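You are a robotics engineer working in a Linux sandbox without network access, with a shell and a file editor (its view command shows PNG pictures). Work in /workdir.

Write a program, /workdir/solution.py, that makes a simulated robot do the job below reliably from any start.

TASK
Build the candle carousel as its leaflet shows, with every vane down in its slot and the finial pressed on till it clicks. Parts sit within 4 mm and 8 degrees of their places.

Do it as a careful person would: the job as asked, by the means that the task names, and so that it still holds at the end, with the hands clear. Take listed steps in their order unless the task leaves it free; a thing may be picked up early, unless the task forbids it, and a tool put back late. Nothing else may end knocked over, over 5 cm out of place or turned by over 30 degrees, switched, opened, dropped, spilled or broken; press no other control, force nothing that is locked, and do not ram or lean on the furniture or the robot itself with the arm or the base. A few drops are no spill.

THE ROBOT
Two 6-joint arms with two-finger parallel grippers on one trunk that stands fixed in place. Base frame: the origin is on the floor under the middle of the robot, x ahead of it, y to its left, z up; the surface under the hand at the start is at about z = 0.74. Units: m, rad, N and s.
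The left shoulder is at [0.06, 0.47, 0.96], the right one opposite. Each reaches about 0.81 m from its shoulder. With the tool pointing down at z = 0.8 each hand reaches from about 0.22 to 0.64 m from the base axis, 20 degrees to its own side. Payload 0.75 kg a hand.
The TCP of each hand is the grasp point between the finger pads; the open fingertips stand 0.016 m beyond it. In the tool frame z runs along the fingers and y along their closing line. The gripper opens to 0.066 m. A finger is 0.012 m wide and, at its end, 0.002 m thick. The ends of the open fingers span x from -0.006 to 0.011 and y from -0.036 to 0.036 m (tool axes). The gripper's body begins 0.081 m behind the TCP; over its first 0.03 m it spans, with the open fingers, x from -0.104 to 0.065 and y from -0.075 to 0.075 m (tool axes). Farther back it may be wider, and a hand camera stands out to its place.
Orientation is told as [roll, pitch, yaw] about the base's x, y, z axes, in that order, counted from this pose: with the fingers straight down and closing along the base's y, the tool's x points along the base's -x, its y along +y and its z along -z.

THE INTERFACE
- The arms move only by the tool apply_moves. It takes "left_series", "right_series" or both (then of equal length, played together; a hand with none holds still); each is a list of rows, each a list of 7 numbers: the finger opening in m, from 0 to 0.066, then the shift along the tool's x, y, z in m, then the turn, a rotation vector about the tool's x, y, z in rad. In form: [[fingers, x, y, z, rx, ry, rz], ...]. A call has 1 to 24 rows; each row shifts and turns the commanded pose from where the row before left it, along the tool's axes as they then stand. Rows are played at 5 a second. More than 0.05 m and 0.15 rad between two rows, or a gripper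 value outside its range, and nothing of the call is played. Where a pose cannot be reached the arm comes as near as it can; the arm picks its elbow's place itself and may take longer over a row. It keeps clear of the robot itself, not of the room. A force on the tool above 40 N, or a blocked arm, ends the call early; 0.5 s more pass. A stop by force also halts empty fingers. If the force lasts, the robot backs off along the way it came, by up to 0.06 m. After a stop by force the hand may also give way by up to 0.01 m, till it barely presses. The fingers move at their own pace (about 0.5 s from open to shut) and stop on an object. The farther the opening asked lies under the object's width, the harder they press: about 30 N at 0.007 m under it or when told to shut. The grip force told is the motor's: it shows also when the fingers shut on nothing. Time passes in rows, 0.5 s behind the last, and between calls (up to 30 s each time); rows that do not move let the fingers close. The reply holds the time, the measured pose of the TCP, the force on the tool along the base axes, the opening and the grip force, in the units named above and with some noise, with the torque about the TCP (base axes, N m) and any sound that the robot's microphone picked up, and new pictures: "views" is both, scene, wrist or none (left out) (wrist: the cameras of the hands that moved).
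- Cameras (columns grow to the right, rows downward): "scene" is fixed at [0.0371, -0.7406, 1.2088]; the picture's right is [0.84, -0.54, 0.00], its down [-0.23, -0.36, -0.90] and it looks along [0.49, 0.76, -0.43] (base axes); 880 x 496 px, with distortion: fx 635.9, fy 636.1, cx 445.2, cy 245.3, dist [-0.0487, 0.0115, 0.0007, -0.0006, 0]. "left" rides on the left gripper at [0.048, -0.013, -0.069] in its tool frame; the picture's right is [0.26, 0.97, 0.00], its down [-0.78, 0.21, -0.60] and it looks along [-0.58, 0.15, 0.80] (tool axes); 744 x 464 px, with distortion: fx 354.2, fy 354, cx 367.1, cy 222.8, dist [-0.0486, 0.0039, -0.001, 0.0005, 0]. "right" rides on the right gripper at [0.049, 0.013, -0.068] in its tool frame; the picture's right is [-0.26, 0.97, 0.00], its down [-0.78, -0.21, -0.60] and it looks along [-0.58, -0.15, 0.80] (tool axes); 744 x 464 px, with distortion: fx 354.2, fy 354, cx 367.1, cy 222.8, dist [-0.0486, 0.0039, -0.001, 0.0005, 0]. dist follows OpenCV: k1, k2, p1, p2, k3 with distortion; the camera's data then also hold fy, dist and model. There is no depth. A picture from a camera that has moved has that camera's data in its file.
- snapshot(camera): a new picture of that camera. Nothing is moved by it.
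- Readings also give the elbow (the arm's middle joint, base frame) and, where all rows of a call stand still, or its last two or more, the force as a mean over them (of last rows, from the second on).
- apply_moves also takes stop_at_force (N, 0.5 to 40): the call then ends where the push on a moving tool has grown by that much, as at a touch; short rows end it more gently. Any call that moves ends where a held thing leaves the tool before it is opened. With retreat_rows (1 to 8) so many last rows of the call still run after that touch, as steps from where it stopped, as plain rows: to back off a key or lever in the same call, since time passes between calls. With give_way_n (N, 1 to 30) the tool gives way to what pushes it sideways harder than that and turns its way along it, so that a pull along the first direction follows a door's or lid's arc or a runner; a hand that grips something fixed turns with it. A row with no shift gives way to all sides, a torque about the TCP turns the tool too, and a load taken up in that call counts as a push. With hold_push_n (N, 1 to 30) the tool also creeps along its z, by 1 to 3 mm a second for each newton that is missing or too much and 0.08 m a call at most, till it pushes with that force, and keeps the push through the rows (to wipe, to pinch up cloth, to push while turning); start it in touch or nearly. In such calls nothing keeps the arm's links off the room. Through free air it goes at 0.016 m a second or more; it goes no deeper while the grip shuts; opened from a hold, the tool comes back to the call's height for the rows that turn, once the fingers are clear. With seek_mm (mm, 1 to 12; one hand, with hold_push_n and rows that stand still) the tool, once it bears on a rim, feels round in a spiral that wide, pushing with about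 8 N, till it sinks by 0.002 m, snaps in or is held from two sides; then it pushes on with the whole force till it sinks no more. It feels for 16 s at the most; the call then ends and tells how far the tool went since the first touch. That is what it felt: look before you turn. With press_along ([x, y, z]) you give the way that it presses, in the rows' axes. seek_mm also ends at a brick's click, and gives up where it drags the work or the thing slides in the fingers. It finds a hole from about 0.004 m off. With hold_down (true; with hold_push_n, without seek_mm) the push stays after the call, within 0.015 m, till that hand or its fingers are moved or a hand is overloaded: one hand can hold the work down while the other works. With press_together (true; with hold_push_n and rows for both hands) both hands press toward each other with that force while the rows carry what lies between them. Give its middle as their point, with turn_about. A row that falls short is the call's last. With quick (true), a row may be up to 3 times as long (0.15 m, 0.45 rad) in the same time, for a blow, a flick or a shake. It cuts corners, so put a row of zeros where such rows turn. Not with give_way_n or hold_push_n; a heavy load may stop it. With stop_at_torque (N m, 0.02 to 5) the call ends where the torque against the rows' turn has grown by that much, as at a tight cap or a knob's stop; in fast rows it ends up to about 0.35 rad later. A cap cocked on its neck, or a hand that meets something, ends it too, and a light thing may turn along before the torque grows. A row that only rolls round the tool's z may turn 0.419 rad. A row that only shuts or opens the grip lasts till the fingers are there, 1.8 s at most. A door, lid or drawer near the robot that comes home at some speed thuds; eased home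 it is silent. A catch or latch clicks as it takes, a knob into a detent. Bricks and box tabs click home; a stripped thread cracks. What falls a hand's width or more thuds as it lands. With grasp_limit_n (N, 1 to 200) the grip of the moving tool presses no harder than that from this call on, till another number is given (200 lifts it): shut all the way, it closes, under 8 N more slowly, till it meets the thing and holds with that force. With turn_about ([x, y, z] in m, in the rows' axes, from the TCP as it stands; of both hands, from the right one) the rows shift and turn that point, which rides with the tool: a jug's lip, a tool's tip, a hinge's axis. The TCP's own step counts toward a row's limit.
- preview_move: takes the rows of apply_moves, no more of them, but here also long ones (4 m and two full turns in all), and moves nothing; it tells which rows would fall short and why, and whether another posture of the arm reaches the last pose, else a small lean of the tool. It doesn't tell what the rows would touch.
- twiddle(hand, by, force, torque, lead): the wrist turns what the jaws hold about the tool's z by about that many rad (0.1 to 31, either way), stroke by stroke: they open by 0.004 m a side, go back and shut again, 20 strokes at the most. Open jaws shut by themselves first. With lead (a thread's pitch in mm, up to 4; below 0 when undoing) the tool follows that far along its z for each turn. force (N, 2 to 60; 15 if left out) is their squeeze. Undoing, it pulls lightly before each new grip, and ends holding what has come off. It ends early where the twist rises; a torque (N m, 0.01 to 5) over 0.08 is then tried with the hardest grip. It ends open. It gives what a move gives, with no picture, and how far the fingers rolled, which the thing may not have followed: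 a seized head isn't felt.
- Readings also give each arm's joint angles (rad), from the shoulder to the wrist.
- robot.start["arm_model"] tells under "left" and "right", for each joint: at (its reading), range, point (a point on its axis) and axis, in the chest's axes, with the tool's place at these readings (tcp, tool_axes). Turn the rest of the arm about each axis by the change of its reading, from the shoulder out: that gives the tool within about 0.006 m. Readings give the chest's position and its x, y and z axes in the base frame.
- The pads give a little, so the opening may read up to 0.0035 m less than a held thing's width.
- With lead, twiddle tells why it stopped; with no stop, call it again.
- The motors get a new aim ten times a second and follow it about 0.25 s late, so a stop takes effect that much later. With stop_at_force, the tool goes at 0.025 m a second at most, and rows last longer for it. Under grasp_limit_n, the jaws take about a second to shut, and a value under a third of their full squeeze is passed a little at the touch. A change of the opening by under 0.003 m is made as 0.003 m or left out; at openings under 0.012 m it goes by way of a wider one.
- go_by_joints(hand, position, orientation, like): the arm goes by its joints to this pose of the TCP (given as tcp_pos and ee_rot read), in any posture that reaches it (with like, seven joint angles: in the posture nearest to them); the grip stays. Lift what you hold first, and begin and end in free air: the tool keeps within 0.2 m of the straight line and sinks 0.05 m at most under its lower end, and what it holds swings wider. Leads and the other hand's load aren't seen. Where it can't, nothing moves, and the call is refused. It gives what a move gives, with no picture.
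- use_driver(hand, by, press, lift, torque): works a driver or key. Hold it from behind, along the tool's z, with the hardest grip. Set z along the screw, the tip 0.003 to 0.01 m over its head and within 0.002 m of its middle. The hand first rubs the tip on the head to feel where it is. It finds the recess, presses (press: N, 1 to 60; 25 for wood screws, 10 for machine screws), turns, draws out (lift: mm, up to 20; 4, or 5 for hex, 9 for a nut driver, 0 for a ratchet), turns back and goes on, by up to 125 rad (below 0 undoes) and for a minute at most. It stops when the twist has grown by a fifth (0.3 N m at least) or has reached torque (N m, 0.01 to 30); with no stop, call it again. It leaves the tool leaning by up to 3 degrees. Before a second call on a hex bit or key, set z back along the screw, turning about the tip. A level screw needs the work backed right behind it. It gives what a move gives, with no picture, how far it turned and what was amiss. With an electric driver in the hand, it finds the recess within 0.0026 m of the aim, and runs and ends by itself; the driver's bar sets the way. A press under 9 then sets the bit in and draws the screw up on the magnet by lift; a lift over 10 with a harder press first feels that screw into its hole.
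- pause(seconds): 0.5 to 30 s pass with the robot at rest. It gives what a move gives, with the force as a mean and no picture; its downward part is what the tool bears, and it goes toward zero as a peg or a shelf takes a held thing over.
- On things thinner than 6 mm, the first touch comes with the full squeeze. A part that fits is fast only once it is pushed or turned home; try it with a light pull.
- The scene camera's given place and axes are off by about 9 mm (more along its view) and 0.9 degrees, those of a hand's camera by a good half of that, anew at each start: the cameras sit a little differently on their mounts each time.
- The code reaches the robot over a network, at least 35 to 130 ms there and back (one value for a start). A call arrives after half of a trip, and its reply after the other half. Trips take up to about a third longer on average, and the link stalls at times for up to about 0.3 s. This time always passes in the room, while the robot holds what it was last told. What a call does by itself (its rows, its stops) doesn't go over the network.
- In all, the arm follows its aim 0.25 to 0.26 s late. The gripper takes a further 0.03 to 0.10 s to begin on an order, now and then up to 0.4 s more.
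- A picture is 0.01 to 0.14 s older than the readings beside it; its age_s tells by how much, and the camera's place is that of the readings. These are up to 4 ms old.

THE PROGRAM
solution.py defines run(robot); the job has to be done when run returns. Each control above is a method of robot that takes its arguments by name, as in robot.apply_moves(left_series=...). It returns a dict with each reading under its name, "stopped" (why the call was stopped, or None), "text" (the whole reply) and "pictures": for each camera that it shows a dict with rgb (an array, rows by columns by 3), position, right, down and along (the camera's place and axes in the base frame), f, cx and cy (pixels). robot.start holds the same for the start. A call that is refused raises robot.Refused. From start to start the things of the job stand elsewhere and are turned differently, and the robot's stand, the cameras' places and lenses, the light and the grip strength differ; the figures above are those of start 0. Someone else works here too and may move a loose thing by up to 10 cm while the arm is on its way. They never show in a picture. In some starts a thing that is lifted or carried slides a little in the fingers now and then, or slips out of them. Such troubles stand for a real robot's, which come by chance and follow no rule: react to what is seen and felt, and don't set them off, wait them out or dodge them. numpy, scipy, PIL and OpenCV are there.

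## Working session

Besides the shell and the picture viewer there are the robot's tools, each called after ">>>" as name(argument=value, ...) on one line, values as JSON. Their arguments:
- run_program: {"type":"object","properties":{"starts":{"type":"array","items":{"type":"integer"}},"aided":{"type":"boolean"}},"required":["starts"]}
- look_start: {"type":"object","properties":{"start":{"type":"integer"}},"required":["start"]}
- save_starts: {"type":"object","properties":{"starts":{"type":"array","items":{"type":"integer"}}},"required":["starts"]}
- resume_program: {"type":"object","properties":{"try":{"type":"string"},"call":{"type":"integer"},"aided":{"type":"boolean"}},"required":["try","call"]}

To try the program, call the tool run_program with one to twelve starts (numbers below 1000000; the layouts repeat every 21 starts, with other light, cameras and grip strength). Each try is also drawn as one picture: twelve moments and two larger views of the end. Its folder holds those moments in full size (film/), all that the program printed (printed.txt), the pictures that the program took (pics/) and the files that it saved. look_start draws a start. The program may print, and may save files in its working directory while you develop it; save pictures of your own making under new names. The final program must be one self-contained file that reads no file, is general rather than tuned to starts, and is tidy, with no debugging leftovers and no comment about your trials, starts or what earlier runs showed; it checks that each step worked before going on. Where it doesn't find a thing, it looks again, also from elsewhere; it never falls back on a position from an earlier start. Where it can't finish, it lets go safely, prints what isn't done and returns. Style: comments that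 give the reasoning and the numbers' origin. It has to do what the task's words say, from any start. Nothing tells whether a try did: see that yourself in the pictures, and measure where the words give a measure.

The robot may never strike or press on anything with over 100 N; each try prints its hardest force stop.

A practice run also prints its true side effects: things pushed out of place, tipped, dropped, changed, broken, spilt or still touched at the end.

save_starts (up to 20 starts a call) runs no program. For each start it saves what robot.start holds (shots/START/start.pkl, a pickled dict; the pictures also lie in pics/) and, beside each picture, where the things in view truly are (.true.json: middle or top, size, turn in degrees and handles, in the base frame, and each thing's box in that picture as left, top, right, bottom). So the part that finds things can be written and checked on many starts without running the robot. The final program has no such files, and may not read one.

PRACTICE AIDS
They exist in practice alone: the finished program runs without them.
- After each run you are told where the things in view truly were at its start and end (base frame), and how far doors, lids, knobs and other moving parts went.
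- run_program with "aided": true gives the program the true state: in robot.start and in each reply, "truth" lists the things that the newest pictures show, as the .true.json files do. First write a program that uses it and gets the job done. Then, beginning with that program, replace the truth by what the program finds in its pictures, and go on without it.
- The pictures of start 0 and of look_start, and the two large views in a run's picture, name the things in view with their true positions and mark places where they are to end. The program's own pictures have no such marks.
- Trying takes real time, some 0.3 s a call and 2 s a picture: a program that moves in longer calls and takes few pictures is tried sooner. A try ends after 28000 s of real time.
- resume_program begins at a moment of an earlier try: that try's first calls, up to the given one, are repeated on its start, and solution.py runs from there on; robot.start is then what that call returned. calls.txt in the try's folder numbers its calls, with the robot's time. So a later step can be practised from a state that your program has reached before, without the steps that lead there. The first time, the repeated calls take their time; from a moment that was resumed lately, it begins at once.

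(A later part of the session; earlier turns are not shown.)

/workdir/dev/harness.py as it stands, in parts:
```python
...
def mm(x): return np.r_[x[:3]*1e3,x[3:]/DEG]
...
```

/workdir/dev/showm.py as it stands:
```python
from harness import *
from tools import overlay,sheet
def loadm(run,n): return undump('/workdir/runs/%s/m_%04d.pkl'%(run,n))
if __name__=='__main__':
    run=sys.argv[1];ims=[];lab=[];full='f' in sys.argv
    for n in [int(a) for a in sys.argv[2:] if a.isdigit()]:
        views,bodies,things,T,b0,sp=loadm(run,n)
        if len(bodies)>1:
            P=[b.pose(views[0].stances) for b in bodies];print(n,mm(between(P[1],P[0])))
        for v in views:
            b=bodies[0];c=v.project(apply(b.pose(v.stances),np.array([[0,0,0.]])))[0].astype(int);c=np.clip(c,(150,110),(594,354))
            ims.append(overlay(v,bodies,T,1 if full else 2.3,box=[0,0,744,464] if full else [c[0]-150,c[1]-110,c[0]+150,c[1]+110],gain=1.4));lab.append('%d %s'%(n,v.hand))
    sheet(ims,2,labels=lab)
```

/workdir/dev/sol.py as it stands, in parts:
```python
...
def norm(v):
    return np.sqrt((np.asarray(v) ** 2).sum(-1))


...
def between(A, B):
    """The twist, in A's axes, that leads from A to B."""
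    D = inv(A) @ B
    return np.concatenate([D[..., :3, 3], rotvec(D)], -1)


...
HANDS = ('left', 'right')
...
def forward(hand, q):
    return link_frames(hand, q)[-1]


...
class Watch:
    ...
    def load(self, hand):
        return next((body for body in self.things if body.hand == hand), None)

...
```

```bash
cd /workdir && cat > /tmp/a.py <<'EOF'
from harness import *
np.set_printoptions(precision=0)
for s in (8,1,2,3,4,6,9):
  last={}
  for m in pickle.load(open('runs/022_start%d/moves.pkl'%s,'rb')):
    if not(m['learn'] and len(m['aims'])>5): continue
    h=m['h'];e=mm(between(forward(h,m['path'][-1]),forward(h,m['q'])));d=norm(e[:3])+3*norm(e[3:])
    if abs(d-last.get(h,0))>9 or (s==8 and h=='left' and m['n']<266 and m['n']>200):
        A=m['aims'];print(s,m['n'],h[0],len(A),'%.0f->%.0f'%(last.get(h,0),d),e,'min J3 %.2f J5 %.2f max J2 %.2f J4 %.2f J6 %.2f'%(A[:,2].min(),A[:,4].min(),A[:,1].max(),abs(A[:,3]).max(),abs(A[:,5]).max()),'L',m['L'][-1][1:3]*1e3,m['L'][1][1:3]*1e3)
    last[h]=d
EOF
./py /tmp/a.py | head -70
```

```text
8 116 l 10 3->14 [-9.  0. -6.  0. -1. -1.] min J3 1.13 J5 0.37 max J2 0.95 J4 0.14 J6 0.26 L [-2. -2.] [ 1. -1.]
8 209 l 10 13->10 [ 1. -1. -3. -1. -1. -2.] min J3 1.37 J5 0.65 max J2 0.67 J4 0.71 J6 1.22 L [  3. -36.] [30.  0.]
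8 228 l 28 10->16 [10. -0.  0. -0.  0. -2.] min J3 1.47 J5 0.34 max J2 0.64 J4 0.65 J6 1.02 L [  8. -37.] [26.  0.]
8 240 l 6 16->15 [ 7.  3.  4. -1.  1. -2.] min J3 1.52 J5 0.33 max J2 0.65 J4 0.22 J6 0.42 L [ 11. -37.] [22. -1.]
8 294 l 29 26->37 [28. -1.  4.  1.  2. -2.] min J3 0.89 J5 0.32 max J2 1.00 J4 1.12 J6 2.01 L [ 14. -49.] [29. -2.]
8 297 l 30 37->28 [15. 10.  4. -2.  1. -2.] min J3 1.02 J5 0.26 max J2 0.98 J4 1.18 J6 1.11 L [ 14. -49.] [28. -3.]
8 300 l 17 28->37 [-25.   3.  11.  -1.  -2.  -3.] min J3 0.76 J5 0.48 max J2 0.99 J4 0.59 J6 2.44 L [ 14. -50.] [28. -3.]
8 302 l 7 37->18 [-10.   6.  -1.  -0.  -0.  -2.] min J3 0.73 J5 0.86 max J2 0.92 J4 0.46 J6 2.35 L [ 14. -51.] [29. -3.]
8 323 l 19 13->28 [ 2. 20.  3. -2.  0. -2.] min J3 1.14 J5 0.28 max J2 0.96 J4 0.67 J6 1.96 L [ 16. -57.] [35. -5.]
8 331 l 21 30->39 [-26.  -8.  10.   2.  -2.  -1.] min J3 0.58 J5 0.70 max J2 1.12 J4 0.76 J6 2.55 L [ 17. -59.] [36. -6.]
8 336 l 18 40->27 [  8. -20.   4.   1.  -0.  -1.] min J3 1.00 J5 0.54 max J2 0.99 J4 0.99 J6 2.20 L [ 17. -60.] [36. -7.]
8 347 l 11 32->12 [-1.  7. -4. -0. -0. -1.] min J3 0.68 J5 0.40 max J2 1.21 J4 0.03 J6 1.88 L [ 17. -65.] [35. -7.]
8 361 l 19 12->27 [ 9. 17.  2. -2.  2. -1.] min J3 1.12 J5 0.21 max J2 0.98 J4 0.62 J6 2.31 L [ 17. -67.] [38. -8.]
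8 392 l 12 16->27 [-14.  15.   3.  -2.  -0.  -1.] min J3 0.67 J5 0.55 max J2 1.10 J4 0.84 J6 1.61 L [ 22. -75.] [ 42. -13.]
8 409 l 37 34->15 [-4.  5. -4. -1. -1. -2.] min J3 0.72 J5 0.72 max J2 0.99 J4 0.35 J6 2.62 L [ 21. -81.] [ 45. -14.]
8 414 l 25 15->43 [ 28. -12.  11.   2.   2.  -2.] min J3 1.01 J5 0.54 max J2 1.00 J4 0.75 J6 1.64 L [ 23. -82.] [ 45. -15.]
8 416 l 15 43->23 [  6. -14.   6.   1.   2.  -1.] min J3 0.73 J5 0.73 max J2 1.06 J4 0.73 J6 1.09 L [ 23. -82.] [ 44. -16.]
8 434 l 9 18->27 [-1. 19.  5. -2. -0. -2.] min J3 0.79 J5 0.46 max J2 0.96 J4 0.18 J6 1.56 L [ 24. -88.] [ 46. -18.]
8 445 l 10 36->27 [13.  7.  8. -2.  1. -2.] min J3 0.93 J5 0.46 max J2 0.99 J4 0.57 J6 0.98 L [ 24. -90.] [ 47. -20.]
2 1097 l 19 12->25 [-13.  -1.  19.   0.   0.   0.] min J3 0.11 J5 1.93 max J2 1.18 J4 0.57 J6 1.43 L [  2. -76.] [81.  7.]
2 1640 l 23 54->28 [-11. -10.   7.  -2.  -2.   2.] min J3 1.15 J5 1.46 max J2 0.86 J4 1.37 J6 1.16 L [   2. -148.] [153.   7.]
2 1658 l 21 28->45 [ 3.  4. 26. -2.  4.  4.] min J3 1.76 J5 1.30 max J2 0.66 J4 1.13 J6 0.95 L [   1. -148.] [153.   8.]
3 924 l 33 12->3 [ 1.  1.  0.  0.  0. -0.] min J3 0.76 J5 1.06 max J2 0.70 J4 0.77 J6 2.74 L [ 2. -6.] [ 3. -4.]
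4 642 r 26 19->8 [-1. -3.  5. -1.  0. -0.] min J3 1.23 J5 0.58 max J2 0.69 J4 1.11 J6 0.05 L [  2. -23.] [13. -6.]
4 656 r 10 6->25 [ -6. -11. -12.   2.  -0.  -1.] min J3 1.06 J5 0.80 max J2 0.77 J4 0.51 J6 1.42 L [ -0. -24.] [13. -7.]
4 672 r 37 25->9 [ 2. -2.  1.  2.  0. -0.] min J3 1.16 J5 0.75 max J2 0.69 J4 1.88 J6 1.36 L [ -0. -25.] [14. -8.]
4 1249 r 9 14->5 [-1. -0.  0.  1.  1.  1.] min J3 1.55 J5 1.35 max J2 0.82 J4 1.52 J6 0.24 L [ -5. -39.] [14. 26.]
9 642 r 8 2->16 [-6. -3. -9. -0. -2.  0.] min J3 2.14 J5 1.20 max J2 0.35 J4 1.30 J6 0.87 L [ 0. -6.] [ 1. -6.]
9 651 r 18 16->4 [ 2.  0.  1. -0.  0.  0.] min J3 1.73 J5 1.27 max J2 0.28 J4 1.20 J6 0.81 L [ 0. -6.] [ 1. -5.]
```

```bash
cd /workdir && awk '$1>=108 && $1<=150' runs/022_start8/log.txt | cut -c1-150; cat > /tmp/a.py <<'EOF'
from harness import *
np.set_printoptions(precision=0)
for m in pickle.load(open('runs/022_start8/moves.pkl','rb')):
    if 112<m['n']<122 or m['n'] in (150,151,152,180,181,182,209): print(m['n'],m['h'][0],len(m['aims']),'goal',m['path'][-1]*1e3,'err',(m['q']-m['path'][-1])*1e3,'aim-q',(m['aims'][-2]-m['q'])*1e3,m['way'])
EOF
./py /tmp/a.py
```

```text
 110  269    fingers l 34.0->34.0 0.0
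 113  275    fit l 1 tree 0.78/104 [-0.7  0.1  1.1  0.5 -0.7  0. ]
 113  275    fit l 1 tree 0.83/110 [ 0.   0.2 -0.1 -0.  -0.   0. ]
 115  277    fit l 2 tree 0.86/259 [ 0.6  0.8 -1.2 -0.1  0.5  0. ] [-0.  -0.1 -0.1]
 115  277    fit l 1 tree 0.91/153 [ 0.   0.  -0.   0.   0.1 -0. ]
 116  280    straight l [ 1.8 -2.9 10.4] F [ 2.1 -2.6  2. ] o 34.0
 120  298    settle l 4 8.42 [-0.5 -2.6  7.9]
 121  300    fingers l 0.0->24.4 33.0
 122  303    straight l [0.4 0.3 4.1] F [-3.2 10.4 -1.9] o 24.4
 123  303    fit l 1 tree 0.92/144 [ 0.8 -1.6  0.7 -0.1 -0.5  0. ]
 123  303  mount tree left [36.  0.  5.] tilt 40
 129  318    fit l 2 tree 0.97/269 d0.3 platter 0.87/647 d0.6 rel [ 44.6   3.9  22.    0.7  -2.1 129.2] [-1.3  0.3  1.1]
 129  318    fit l 2 tree 0.97/269 d0.0 platter 0.87/648 d0.0 rel [ 44.6   3.9  22.    0.7  -2.1 129.2] [-1.3  0.3  1.1]
 130  321    straight l [-9.1  7.4 -7.2] F [-4.7  2.5 -1.5] o 24.4
 145  379    settle l 15 8.24 [-9.9  3.4 -7.9]
 147  379    fit l 2 tree 0.96/273 d0.8 platter 0.85/654 d0.7 rel [ 41.6  11.3  10.2  10.5   4.8 132. ] [-1.7  0.2  1.3]
 148  383    straight l [-7.2  5.1 -7.3] F [-0.2 -0.8 -2.9] o 24.1
114 l 6 goal [-1281.   865.  1245.   136.   371.  -263.] err [  3.  -6.   6. -12.  -3.  10.] aim-q [  2. -21.  -9.  12.   6.  -9.] [ 1.  1. -1.  1. -1. -1.]
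116 l 10 goal [-1277.   955.  1140.   136.   380.  -257.] err [  2. -15.  -2.  -2.  -1.  -5.] aim-q [ 2.  3. -8.  7. -0.  0.] [ 1.  1. -1.  1.  1. -1.]
117 l 2 goal [-1276.   956.  1138.   121.   383.  -250.] err [  1. -14.   0.   1.  -4. -19.] aim-q [-2. -3. -4. -0.  1. 17.] [ 0.  1.  0. -1.  1.  1.]
118 l 2 goal [-1275.   942.  1185.   145.   313.  -269.] err [  2.  -9.  -7.  -7. -13. -26.] aim-q [ -4. -10. -16.   1.  40.  45.] [ 0.  0.  1.  1. -1.  0.]
119 l 2 goal [-1273.   945.  1178.   127.   319.  -267.] err [  0. -12.   3.   4.  -9. -61.] aim-q [-4. -1. -2. -4. -1. 52.] [ 0.  1.  0. -1.  1.  1.]
120 l 2 goal [-1273.   945.  1181.   128.   311.  -281.] err [ -2. -13.   2.  -2.  -2. -58.] aim-q [-3. -0. -4. -4.  7. 40.] [ 0.  1.  0. -1.  0.  1.]
150 l 2 goal [-599.  693. 1507. -958.  607. 1417.] err [-1. -2. 48.  9. -0. 39.] aim-q [ -5. -11. -47.  66.  29. -36.] [ 0.  0. -1.  0.  0. -1.]
152 l 2 goal [-600.  693. 1508. -958.  607. 1437.] err [  1.  -1.  48. -73.   6.  48.] aim-q [ -6.   3. -49.  72.  23. -52.] [ 0.  1. -1. -1.  0. -1.]
180 l 6 goal [-583.  736. 1464. -946.  716. 1524.] err [  0. -12.   2.   2.   3.  -9.] aim-q [ -8.  25. -60.  66.  30. -35.] [0. 1. 0. 0. 0. 0.]
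209 l 10 goal [-651.  708. 1416. -619.  652. 1033.] err [  3. -17.  34. -32. -29.  -2.] aim-q [ -9. -30. -79.  64.  31. -32.] [-1. -1. -1.  1. -1. -1.]
```

```bash
cd /workdir && cat > /tmp/a.py <<'EOF'
from harness import *
np.set_printoptions(precision=0)
for s in (6,3):
  for h in HANDS:
    L=np.array([np.r_[m['L'][1],m['L'][-1]] for m in pickle.load(open('runs/022_start%d/moves.pkl'%s,'rb')) if m['h']==h])*1e3
    print(s,h,L.min(0),L.max(0))
EOF
./py /tmp/a.py; awk '$1>=300 && $1<=368' runs/022_start2/log.txt | cut -c1-150 | head -24; echo; grep -n "mount vane" runs/022_start2/log.txt | head -3;  awk '$1>=694 && $1<=790' runs/022_start2/log.txt | cut -c1-150 | head -32
```

```text
6 left [ -2.  -3.  -6.  -1.  -2.  -4.  -1.  -4.  -5.  -3.  -2. -12.] [1. 7. 2. 5. 4. 6. 2. 3. 0. 3. 4. 1.]
6 right [-2. -4. -3. -1. -1. -2. -1. -2. -8. -1.  0. -4.] [0. 2. 0. 8. 4. 4. 2. 3. 0. 3. 5. 1.]
3 left [ -1.  -4.  -5.  -5.  -4.  -1.  -0.  -2.  -7.  -6.  -4. -11.] [3. 5. 1. 5. 1. 8. 2. 3. 2. 0. 2. 3.]
3 right [-2. -4. -3. -1. -3. -1.  0. -2. -8. -6. -2. -8.] [1. 3. 6. 9. 5. 8. 4. 3. 3. 1. 6. 2.]
 300  632    straight l [-0.3 -0.2  1.1] F [-6.9  4.2 -3.1] o 21.2
 302  632    fit l 2 beam 0.87/197 d0.0 base 0.91/241 d0.4 rel [ -0.2  -0.2 140.7  -0.3   0.3 179.9] [-0.9  0.9  0.7]
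 303  634    fingers l 30.4->30.2 0.1
 304  636    straight l [-0.5  0.2  0.3] F [ 3.1 -2.9  0. ] o 30.2
 306  636    fit l 2 base 0.91/259 [ 0.2  0.9  0.9 -0.   0.  -0. ] [-1.3  0.8  0.9]
 306  636    fit l 2 beam 0.93/252 d0.3 base 0.88/251 d0.0 rel [  0.2  -0.  140.7  -0.1   0.1 179.9] [-1.1  0.5  0.6]
 306  636    fit l 2 beam 0.93/250 d0.0 base 0.91/248 d0.1 rel [  0.3  -0.  140.7  -0.    0.1 179.9] [-1.1  0.5  0.6]
 306  636  mounted beam [-0.3  0.  -0.3  0.1  0.  -0.1] 0.93
 306  636  pick taper left [ 304.4 -190.2  747.3] up [-0. -0.  1.] w 12.8 cost 0.2 tilt 52 skew 0 at [ 0.8  0.  53.4]
 309  648    fingers l 20.8->21.2 0.0
 312  655    fit l 1 taper 0.95/18 [ 0.3  0.8 -0.7  0.3  0.3 -0. ]
 312  655    fit l 1 taper 0.96/19 [ 0.   0.  -0.1 -0.   0.  -0. ]
 314  657    fit l 2 taper 0.85/43 [ 0.4  0.   0.2 -0.2 -0.5 -0. ] [-0.1 -0.3  0. ]
 314  657    fit l 1 taper 0.80/25 [-0. -0.  0. -0. -0.  0.]
 315  660    straight l [-0.4  0.3 -1.4] F [ 4.2 -6.  -1.3] o 21.2
 316  663    settle l 1 0.84 [-0.8 -0.3 -0.1]
 317  664    fingers l 0.0->11.4 32.9
 318  667    straight l [-0.4  0.  -0.6] F [ 0.8 -1.2 -2.1] o 11.4
 319  667    fit l 1 taper 0.99/72 [ 0.3  0.2  0.4 -0.2 -0.1  0. ]
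 319  667  mount taper left [59.4 59.4 18. ] tilt 53
 322  675    fit l 1 taper 0.99/70 d0.6 base 0.89/105 d1.4 rel [58.6 62.1 42.6  0.4 -0.4 37.6]
 323  677    straight l [-0.1 -0.5 -1.1] F [15.5 -5.1 -1.1] o 11.4
 325  682    settle l 2 0.36 [-0.   0.4 -0.2]
 326  682    fit l 1 taper 0.99/70 d0.1 base 0.94/103 d0.3 rel [59.9 59.8 33.1  0.1 -0.2 37.8]

612: 851 1883  mount vane left [17.  0. 22.] tilt 23
642: 895 1970  mount vane left [ -8.5 -14.7  22. ] tilt 21
767:1656 5326  mount vane right [-8.5 14.7 22. ] tilt 106
 694 1535    fit l 1 taper 0.96/89 [ 0.6 -0.5  0.4  0.2 -1.  -0. ]
 694 1535  mount taper left [-59.4  59.4  18. ] tilt 32
 699 1550    fit l 2 taper 0.88/150 d1.2 base 0.75/255 d2.2 rel [-60.9  56.7  47.6  -0.2   0.4  75.1] [-0.9 -0.5  1.2]
 700 1552    straight l [-2.   0.3 -1.7] F [-3.5  3.2 -3.2] o 11.4
 702 1559    settle l 2 0.30 [ 0.3 -0.3  0.7]
 704 1559    fit l 2 taper 0.86/161 d0.3 base 0.74/286 d0.2 rel [-58.6  58.5  33.3  -0.6  -0.2  74.9] [-0.8 -0.4  1. ]
 705 1563    sink 9.3 [-1.2  1.4 -6.8] F [-0.3  3.6 -4.2]
 707 1563    fit l 2 taper 0.95/128 d0.6 base 0.72/303 d0.3 rel [-60.   59.8  26.1   0.3   0.5  75. ] [-0.9 -0.2  1. ]
 708 1566    straight l [ 0.2 -0.2  0.9] F [ 0.6 -0.4 -1.3] o 11.4
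 710 1566    fit l 2 taper 0.96/108 d0.5 base 0.69/330 d0.4 rel [-59.6  59.   17.8  -0.1  -0.1  74.5] [-1.1 -0.1  1.1]
 711 1567    fingers l 20.6->20.4 0.1
 712 1570    straight l [-0.5  0.6  2.9] F [-4.3  7.5 -0.7] o 20.4
 714 1570    fit l 2 base 0.76/338 [-0.3 -0.5  0.4  0.1  0.2  0. ] [-0.8 -0.4  0.4]
 714 1570    fit l 2 taper 0.98/141 d0.5 base 0.76/324 d0.0 rel [-59.5  58.9  18.   -0.5  -0.2  75. ] [-0.9 -0.4  0.4]
 714 1570    fit l 2 taper 1.00/140 d0.0 base 0.75/328 d0.0 rel [-59.5  58.9  18.   -0.4  -0.2  75. ] [-0.9 -0.4  0.4]
 714 1570  mounted taper [-0.5  0.  -0.  -0.4  0.1  0. ] 1.00
 714 1570  pick taper right [ 304.6 -240.2  746.8] up [ 0. -0.  1.] w 12.8 cost 0.0 tilt 8 skew 0 at [ 0.1  0.  53. ]
 717 1579    fingers r 20.8->21.6 0.1
 721 1590    fit r 1 taper 1.00/38 [-0.5 -0.2  0.9  0.1 -0.2 -0. ]
 721 1590    fit r 1 taper 1.00/39 [ 0.  0.  0. -0. -0.  0.]
 723 1593    fit r 2 taper 0.98/107 [ 0.4 -0.   0.5  0.  -0.1 -0. ] [-0.   0.1  0. ]
 723 1593    fit r 1 taper 0.97/69 [ 0.  0. -0. -0. -0.  0.]
 724 1596    straight r [ 0.2  0.9 -0.2] F [ 0.   0.5 -1.8] o 21.6
 724 1596    settle r 0 0.96 [ 0.2  0.9 -0.2]
 725 1597    fingers r 0.0->11.4 33.0
 726 1600    straight r [-0.1  0.3 -0.3] F [-1.6 -1.2 -2.4] o 11.4
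 727 1600    fit r 1 taper 0.91/77 [-0.8 -0.1 -0.4  0.3  0.8 -0. ]
 727 1600  mount taper right [-59.4 -59.4  18. ] tilt 7
 732 1615    fit r 2 taper 0.92/103 d1.5 base 0.82/357 d1.0 rel [-59.2 -57.6  44.3  -1.4  -1.1 149.6] [-0.5  1.2 -0.4]
 733 1618    straight r [0.7 1.6 2.4] F [ 8.2 10.4  1.4] o 11.4
 740 1637    settle r 7 0.43 [-0.1 -0.3  0.4]
 742 1637    fit r 2 taper 0.90/118 d0.3 base 0.81/339 d0.3 rel [-59.2 -58.5  33.5   0.2  -0.5 150.9] [-0.2  1.4 -0.9]
```

```bash
cd /workdir && awk '$1>=326 && $1<=368' runs/022_start2/log.txt | cut -c1-130 | head -9; echo;  awk '$1>=895 && $1<=1000' runs/022_start2/log.txt | cut -c1-130 | head -18; echo; grep -n "mount hub" runs/022_start1/log.txt;  awk '$1>=1060 && $1<=1119' runs/022_start1/log.txt | cut -c1-140 | grep -v "fit . 1" | tail -19; ./py dev/showm.py 022_start2 $(ls runs/022_start2/m_03[2-6]* | sed 's/.*m_0*//;s/.pkl//' | sed -n '3p') $(ls runs/022_start2/m_09* | sed 's/.*m_0*//;s/.pkl//' | sed -n '2p') f
```

```text
 326  682    fit l 1 taper 0.99/70 d0.1 base 0.94/103 d0.3 rel [59.9 59.8 33.1  0.1 -0.2 37.8]
 331  698    settle l 5 0.44 [-0.1  0.5 -0.7]
 332  698    fit l 1 taper 0.99/70 d0.1 base 0.91/103 d0.5 rel [60.2 59.7 32.7 -0.2 -0.4 37.5]
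 333  703    sink 8.7 [-1.  -0.8 -1.8] F [-7.   2.3  2.1]
 334  703    fit l 1 taper 0.99/70 d0.1 base 0.90/102 d0.1 rel [59.5 58.9 31.1 -0.8  0.4 37.8]
 335  707    sink -1.9 [0.  1.1 1. ] F [-9.   3.4  0.2]
 336  710    settle l 1 0.44 [0.4 0.1 0.7]
 337  710    fit l 1 taper 0.99/70 d0.4 base 0.85/102 d0.5 rel [60.7 59.1 33.5 -0.8 -0.5 37.3]
 338  714    sink 9.5 [-1.  -0.1 -2.7] F [12.4 -4.5  2. ]

 895 1970    fit l 1 vane 0.88/62 [-0.1  1.1  1.  -0.1 -0.9 -1.2]
 895 1970  mount vane left [ -8.5 -14.7  22. ] tilt 21
 901 1987    fit l 2 vane 0.87/198 d0.7 hub 0.83/212 d0.4 rel [ -10.4  -11.3   52.2    0.6   -4.  -120.4] [-1.3 -0.9  0.2]
 901 1987    fit l 2 vane 0.87/198 d0.0 hub 0.84/211 d0.0 rel [ -10.4  -11.3   52.2    0.6   -4.  -120.4] [-1.3 -0.9  0.2]
 902 1990    straight l [-2.7 -1.8 -3.4] F [ 7.2 -7.6  1.4] o 5.8
 910 2022    settle l 8 2.87 [-1.8  2.2 -3.3]
 912 2022    fit l 2 vane 0.85/227 d0.2 hub 0.89/202 d0.4 rel [  -6.4  -11.8   35.4   -0.9   -2.8 -121.5] [-1.  -0.8  1. ]
 920 2057    settle l 8 5.02 [-4.   3.  -2.8]
 922 2057    fit l 2 vane 0.85/227 d0.1 hub 0.86/198 d1.5 rel [  -7.5  -10.    35.4   -2.    -2.6 -126.6] [-0.9 -0.7  0.9]
 931 2099    settle l 9 5.88 [-4.4  3.9 -2.7]
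 933 2099    fit l 2 vane 0.85/226 d0.2 hub 0.85/212 d0.9 rel [  -5.3  -10.3   35.4   -2.7   -2.2 -128.8] [-1.1 -0.8  0.4]
 934 2104    sink 6.3 [-1.1  2.1  0.3] F [ 17.7 -17.6   7.1]
 936 2104    fit l 2 vane 0.85/227 d0.1 hub 0.87/208 d2.0 rel [  -5.4  -10.3   35.4   -1.7   -2.2 -129.1] [-1.1 -1.3  0.5]
 938 2110    sink -2.7 [-1.9  0.9 23.3] F [-14.   15.9  -6.5]
 939 2114    straight l [ 0.1 -2.3 -2.6] F [ 5.9 -7.2 -0.1] o 5.8
 952 2164    settle l 13 8.37 [ -5.5   5.9 -14.1]
 954 2164    fit l 2 vane 0.80/189 d1.3 hub 0.46/195 d3.5 rel [  -4.7  -13.5   21.8    2.7   -1.  -121.2] [-0.6  1.   3.4]
 954 2164    fit l 2 hub 0.85/197 [ 3.8  1.9 -2.  -0.8 -0.2  1.2] [-0.4 -0.7 -0.6]

390: 963 2323  mount hub left [  0.   0. 147.] tilt 23
486:1119 2700  mount hub left [  0.   0. 147.] tilt 25
564:1374 3480  mount hub left [  0.   0. 147.] tilt 25
576:1381 3495  mount hub left [  0.   0. 147.] tilt 25
588:1387 3510  mount hub left [  0.   0. 147.] tilt 25
619:1431 3620  mount hub left [  0.   0. 147.] tilt 23
1108 2666    fit l 2 platter 0.31/190 [-0.3  0.4 -0.2 -0.8  0.2  1. ] [-0.1 -0.2 -1.4]
1108 2666    fit l 2 platter 0.41/202 [ 0.6 -0.3  1.  -0.6 -0.7  2.1] [ 0.   0.3 -0.1]
1108 2666    fit l 2 platter 0.43/207 [-0.7  0.4 -0.1  0.   0.3 -0.3] [ 0.9 -0.5 -1.1]
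1108 2666    fit l 2 platter 0.49/195 [ 0.2 -0.4  0.6 -0.2  0.1  4.9] [-0.   0.2 -0.5]
1108 2666    fit l 2 hub 0.65/411 d0.0 platter 0.55/205 d0.6 rel [ -2.5   3.5 170.5  -5.3  -2.4  30.6] [ 0.7  0.2 -0.6]
1116 2697    settle l 8 1.18 [-0.5 -1.   0.6]
1118 2697    fit l 2 hub 0.64/412 d0.1 platter 0.55/194 d2.7 rel [ -4.4   3.5 168.4  -5.1  -2.9  31.4] [ 0.4  0.3 -0.1]
1118 2697    fit l 2 platter 0.43/198 [-0.   0.3 -0.1  0.6 -0.5  0.8] [ 0.9 -0.2 -1.5]
1118 2697    fit l 2 platter 0.34/193 [ 2.8 -3.9 -3.7 -0.1 -2.2 -4.9] [ 1.  -0.5  0.4]
1118 2697    fit l 2 platter 0.34/185 [ 3.1 -2.  -1.6  0.4 -2.   0.4] [-0.5  0.2  1.1]
1118 2697    fit l 2 platter 0.31/163 [-1.9 -1.1  0.3  0.7  1.5 -0.9] [ 0.3 -0.2 -0.8]
1118 2697    fit l 2 platter 0.21/180 [-0.5 -0.1  0.3 -0.1 -0.3  1. ] [ 0.1  0.  -0.5]
1118 2697    fit l 2 platter 0.35/197 [ 0.3 -0.1  0.5 -0.7 -1.3  2.2] [ 0.6  0.  -0.6]
1118 2697    fit l 2 platter 0.43/196 [ 0.2 -0.3  0.1  0.5 -0.2  0.8] [ 0.4 -0.  -1. ]
1118 2697    fit l 2 platter 0.45/190 [-0.5 -0.8  1.8  0.3 -0.5  4.7] [-0.3  0.6  1.6]
1118 2697    fit l 2 hub 0.65/412 d0.0 platter 0.41/201 d0.6 rel [ -1.1   7.2 168.   -6.2  -1.3  29.7] [ 0.4  0.4 -0.1]
1119 2700    straight l [ 2.6  5.  -0.8] F [-0.8 -0.5 -0.2] o 53.0
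1119 2700   TROUBLE the platter is not to be seen clearly ['bring', 'run', 'enter', 'look']
1119 2700  mount hub left [  0.   0. 147.] tilt 25
332 [60.24 59.75 32.69 -0.25 -0.38 37.49]
912 [  -6.41  -11.8    35.38   -0.9    -2.84 -121.47]
```

View /workdir/v/a.png

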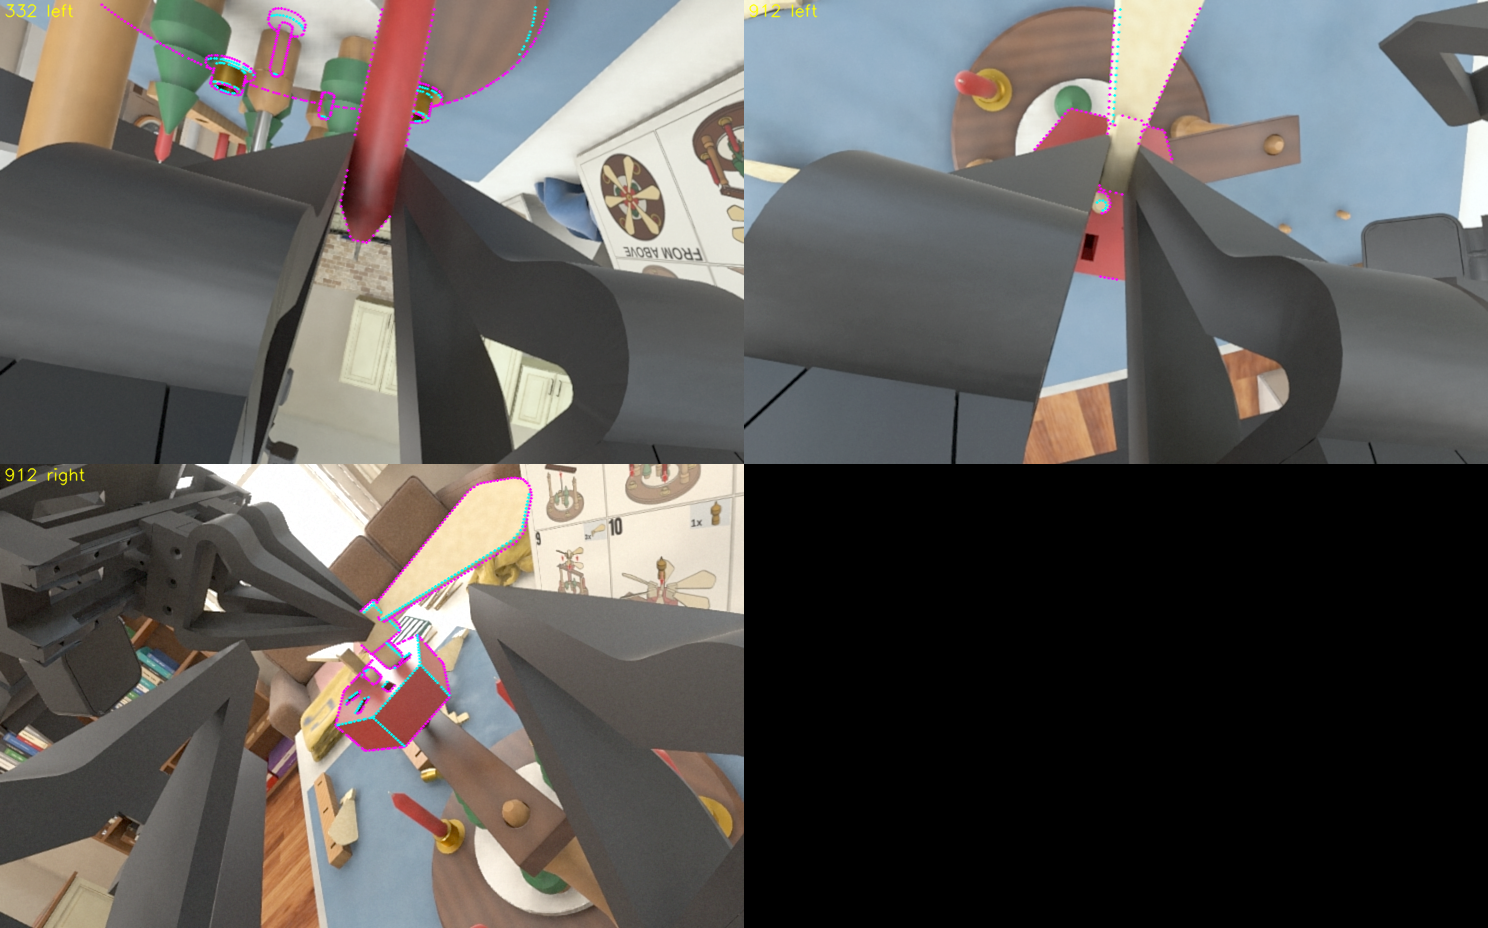

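```bash
cd /workdir; wc -l src/*.py; cat src/60_rig.py
```

```text
   190 src/10_geom.py
    45 src/15_colour.py
   190 src/20_calib.py
   195 src/30_shape.py
    73 src/35_parts.py
   167 src/50_fit.py
   211 src/55_find.py
    20 src/56_kinds.py
    71 src/57_around.py
   237 src/60_rig.py
   141 src/70_room.py
   102 src/75_grips.py
   159 src/80_plan.py
   254 src/85_watch.py
   138 src/87_hands.py
   329 src/90_job.py
  2522 total
# ---------------------------------------------------------------------------------------------
# Driving the soft arms
# ---------------------------------------------------------------------------------------------

OPEN = .066
JOINT_SIGNS = {'left': np.array([-1, 1, 1, -1, 1, -1]), 'right': np.ones(6)}


def read_joints(reply, hand):
    """The joint angles; the TCP's place, which is read more finely, sharpens them."""
    q = np.delete(reply[hand + '_joint angles'], 2) * JOINT_SIGNS[hand]
    T, told, J = forward(hand, q), read_pose(reply, hand), jacobian(hand, q)
    weighted = J.T / np.array([.1 * MM] * 3 + [.0012] * 3) ** 2
    return q + np.linalg.solve(weighted @ J + np.eye(6) / .0005 ** 2,
                               weighted @ np.r_[told[:3, 3] - T[:3, 3], rotvec(told @ inv(T))])


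def gravity_levers(hand, q):
    """Roughly the torque (kg m) with which the arm's own weight turns each joint."""
    frames = link_frames(hand, q)
    levers = np.zeros(6)
    for last, mass, place in ((1, .8, (.02, 0, .2)), (2, .8, (0, 0, .15)), (5, 1., (-.02, 0, .09))):
        centre = apply(frames[last], np.array(place))
        for j in range(last + 1):
            levers[j] -= mass * cross(frames[j][:3, JOINT_AXES[j]], centre - frames[j][:3, 3])[2]
    return levers


class Arm:
    """Book-keeping for one arm. Joint angles are as read; `aim` is what the motors were told.

    Friction holds each joint until its aim is some way ahead of it. That lead is the sag under
    the arm's weight plus or minus the play, and a joint lands off it by the scatter. The
    figures come from step responses; what they miss is learnt as the arm moves."""

    SAG = np.array([0, -.030, -.009, -.03, -.05, 0])
    PLAY = np.array([.003, .0106, .0055, .002, .0035, .004])
    PLAY_BY_LOAD = np.array([0, .0105, 0, 0, 0, 0])
    SCATTER = np.array([.0009, .002, .0025, .003, .0025, .0035])
    STIFFNESS = np.array([43, 265, 227, 78, 37, 10.])   # N m for each radian of lead

    def __init__(self, hand, calibration):
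        self.hand, self.calibration = hand, calibration
        self.grip, self.stance, self.gain = OPEN, None, np.ones(3)
        self.aim, self.command, self.aim_known = None, None, False
        self.learnt = {1: np.zeros(6), -1: np.zeros(6)}

    @property
    def offsets(self):
        return self.calibration.offsets[self.hand]

    def lead(self, q, way=0):
        """How far ahead the aim must be to move each joint up (1), down (-1) or hold it (0)."""
        load = gravity_levers(self.hand, q)
        return (self.SAG * load + way * (self.PLAY + self.PLAY_BY_LOAD * abs(load))
                + (1 + way) / 2 * self.learnt[1] + (1 - way) / 2 * self.learnt[-1])

    def take_aim(self, aim, known):
        self.aim, self.command, self.aim_known = aim, forward(self.hand, aim), known

    def rows(self, aims):
        """The rows that lead from the present aim through the given ones."""
        rows = []
        for aim in aims:
            step = between(self.command, forward(self.hand, aim))
            parts = int(max(norm(step[:3]) / .045, norm(step[3:]) / .135)) + 1
            for T in forward(self.hand, np.linspace(self.aim, aim, parts + 1)[1:]):
                # Rows are rounded on their way. Each makes up for the last, or the errors would add up.
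                step = between(self.command, T)
                step = np.r_[step[:3].round(4), step[3:].round(3)]
                rows.append([float(self.grip)] + step.tolist())
                self.command = self.command @ twist(step)
            self.aim = np.array(aim)
        return rows

    def aims(self, path):
        """Aims that make the joints run along a path, and the way that each has gone last."""
        aims, way, turned_at = [], np.zeros(6), self.stance.q
        for q, ahead in zip(path, np.vstack([path[1:], path[-1:]])):
            # A joint is driven once it has a noticeable way to go, here or in the next row.
            driven = abs(ahead - turned_at) > .0004
            way = np.where(driven, np.sign(ahead - turned_at), way)
            turned_at = np.where(driven, q, turned_at)
            aims.append(np.where(way, q + self.lead(q, way), self.aim))
        return aims, way

    def smoothed(self, aims, way):
        """The robot renews its motors' aims only once they are 1 mm or 9 mrad off, and then with a
        jerk. Short steps keep the jerks small, and a quiver of the last joint keeps them coming."""
        steps = np.vstack([np.linspace(a, b, int(abs(b - a).max() / .004) + 2)[1:] for a, b in zip([self.aim] + aims, aims)])
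        steps[:-1, 5] += .012 * way * (-1) ** np.arange(len(steps) - 1, 0, -1)
        return steps


class Trouble(Exception):
    """Something didn't go as planned; the step is taken up again from what is seen then."""


class Rig:
    """Both arms and their cameras, in the calibrated frame."""

    def __init__(self, robot):
        self.robot, self.calibration, self.snaps = robot, Calibration(), 0
        self.arms = {hand: Arm(hand, self.calibration) for hand in HANDS}
        self.note(robot.start)
        for arm in self.arms.values():
            arm.take_aim(arm.stance.q + arm.lead(arm.stance.q), False)

    def listen(self, reply):
        self.snaps += any(word in str(reply.get('heard')) for word in ('snap', 'click'))
        return reply

    def note(self, reply):
        self.reply = self.listen(reply)
        for hand, arm in self.arms.items():
            q = read_joints(reply, hand)
            arm.stance = Stance(hand, q, reply[hand + '_opening'], self.calibration.tool(hand, q))

    @property
    def stances(self):
        return {hand: arm.stance for hand, arm in self.arms.items()}

    def tool(self, hand):
        return self.arms[hand].stance.T

    def joints(self, hand):
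        return self.arms[hand].stance.q + self.calibration.offsets[hand]

    def fix_aim(self, hand):
        """Rows only change the aim; where it isn't known, this sets it to hold the arm as it is."""
        arm = self.arms[hand]
        if not arm.aim_known:
            aim = arm.stance.q + arm.lead(arm.stance.q)
            T = forward(hand, aim)
            angles = Rotation.from_matrix((T @ POINTING_DOWN)[:3, :3]).as_euler('xyz')
            try:
                self.note(self.robot.go_by_joints(hand=hand, position=T[:3, 3].tolist(), orientation=angles.tolist(),
                                                  like=list(self.reply[hand + '_joint angles'])))
                arm.take_aim(aim, not self.reply['stopped'])
            except self.robot.Refused:
                pass

    def play(self, aims, **options):
        """Send aims to one hand or both; it is a trouble if they don't run to their end."""
        rows = {hand: self.arms[hand].rows(aims[hand]) for hand in aims}
        count = max(map(len, rows.values()))
        rows = {h: r + [[float(self.arms[h].grip)] + [0.] * 6] * (count - len(r)) for h, r in rows.items()}
        for k in range(0, count, 24):
            try:
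                self.note(self.robot.apply_moves(**{h + '_series': r[k:k + 24] for h, r in rows.items()}, **options))
                fault = self.reply['stopped'] or next(
                    (line for line in self.reply['text'].splitlines() if 'short' in line or 'reach' in line), None)
            except self.robot.Refused as refusal:
                fault = 'a move was refused (%s)' % refusal
            if fault:
                # The robot then goes on from where it has got to.
                for hand in rows:
                    self.arms[hand].take_aim(self.arms[hand].stance.q, False)
                raise Trouble(fault)

    def follow(self, paths, learn=True, fine=False):
        """Run along paths of true joint angles; then take the lead off, or the joints creep on."""
        aims, ways, ends = {}, {}, {}
        for hand, path in paths.items():
            arm, path = self.arms[hand], path - self.calibration.offsets[hand]
            (aims[hand], ways[hand]), ends[hand] = arm.aims(path), path[-1]
            aims[hand] += [aims[hand][-1], np.where(ways[hand], path[-1] + arm.lead(path[-1]), arm.aim)]
            if fine:
                aims[hand] = arm.smoothed(aims[hand], ways[hand][5] or 1)
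        self.play(aims)
        for hand in paths if learn else ():
            arm = self.arms[hand]
            for way, learnt in arm.learnt.items():
                learnt += (ways[hand] == way) * .2 * np.clip(ends[hand] - arm.stance.q, -.005, .005)

    def straight(self, hand, goal, step, **options):
        """Move the tool along a straight line, in steps that shorten towards its end."""
        start = self.tool(hand)
        way = between(start, goal)
        count = max(norm(way[:3]), .15 * norm(way[3:])) / step
        path = inverse(hand, blend(start, goal, np.sin(np.linspace(0, np.pi / 2, int(1.5 * count) + 3)[1:])))
        if abs(np.diff(np.vstack([self.joints(hand), path]), axis=0)).max() > .7:
            raise Trouble('the arm cannot follow a straight line here')
        self.follow({hand: path}, **options)

    def arc(self, hand, point):
        """How a point on the tool moves for each radian of the shoulder."""
        return jacobian(hand, self.joints(hand), apply(self.tool(hand), point))[:3, 1]

    def settle(self, hand, goal, point, within, tries, height=1., lever=.012):
        """Correct the last millimetres till a point on the tool is at its place; gives what is left.

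        Each correction drives only those joints that gain more than their own scatter costs.
        Errors along the shoulder's arc count by the factor `height`, turns by `lever`."""
        arm = self.arms[hand]
        for attempt in range(tries + 1):
            T, arc = self.tool(hand), unit(self.arc(hand, point))
            scale = np.diag([1, 1, 1, lever, lever, lever])
            scale[:3, :3] -= (1 - height) * np.outer(arc, arc)
            error = scale @ np.r_[apply(goal, point) - apply(T, point), rotvec(goal @ inv(T))]
            if norm(error) < within or attempt == tries:
                return norm(error)
            J = scale @ jacobian(hand, self.joints(hand), apply(T, point))
            chosen = np.array(list(itertools.product((0, 1), repeat=6)))[1:]
            Jc = J * chosen[:, None]
            steps = np.linalg.solve(Jc.transpose(0, 2, 1) @ Jc + 1e-4 * np.eye(6), (error @ Jc)[..., None])[..., 0]
            costs = norm(error - steps @ J.T) ** 2 + .7 * (norm(Jc * arm.SCATTER) ** 2).sum(1)
            self.follow({hand: self.joints(hand) + np.outer((.5, 1), steps[costs.argmin()])}, fine=True)

    def sink(self, hand, point, depth, **options):
        """Lower a point on the tool by the shoulder alone, so that no other joint's scatter comes in."""
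        fractions = np.linspace(0, 1, int(abs(depth) / (1.5 * MM)) + 3)[1:]
        turns = np.outer(fractions, np.eye(6)[1] * -depth / self.arc(hand, point)[2])
        self.follow({hand: self.joints(hand) + turns}, fine=True, **options)

    def press(self, hand, goal, point, force):
        """Push a point on the tool straight down. An aim that simply lay below it would push the soft
        arm sideways too; so each joint is given the lead that makes its own share of the force."""
        arm, q = self.arms[hand], inverse(hand, goal)
        J = jacobian(hand, q, apply(goal, point))
        way = -np.sign(np.linalg.inv(J)[:, 2]) * (force > 0)
        aim = q - arm.offsets + arm.lead(q, way) - force * J[2] / arm.STIFFNESS
        self.play({hand: list(np.linspace(arm.aim, aim, 8)[1:]) + [aim] * 3})

    def fingers(self, hand, opening, **options):
        arm = self.arms[hand]
        arm.grip = float(np.clip(opening, 0, OPEN))
        self.play({hand: [arm.aim] * 2}, **options)
        return arm.stance.opening

    def look(self, *hands):
        return [self.view(hand, self.listen(self.robot.snapshot(camera=hand))['pictures'][hand]) for hand in hands]

    def view(self, hand, picture):
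        view = View(picture, hand, self.stances, self.calibration.eyes, self.arms[hand].gain)
        self.arms[hand].gain = view.gain
        return view
```

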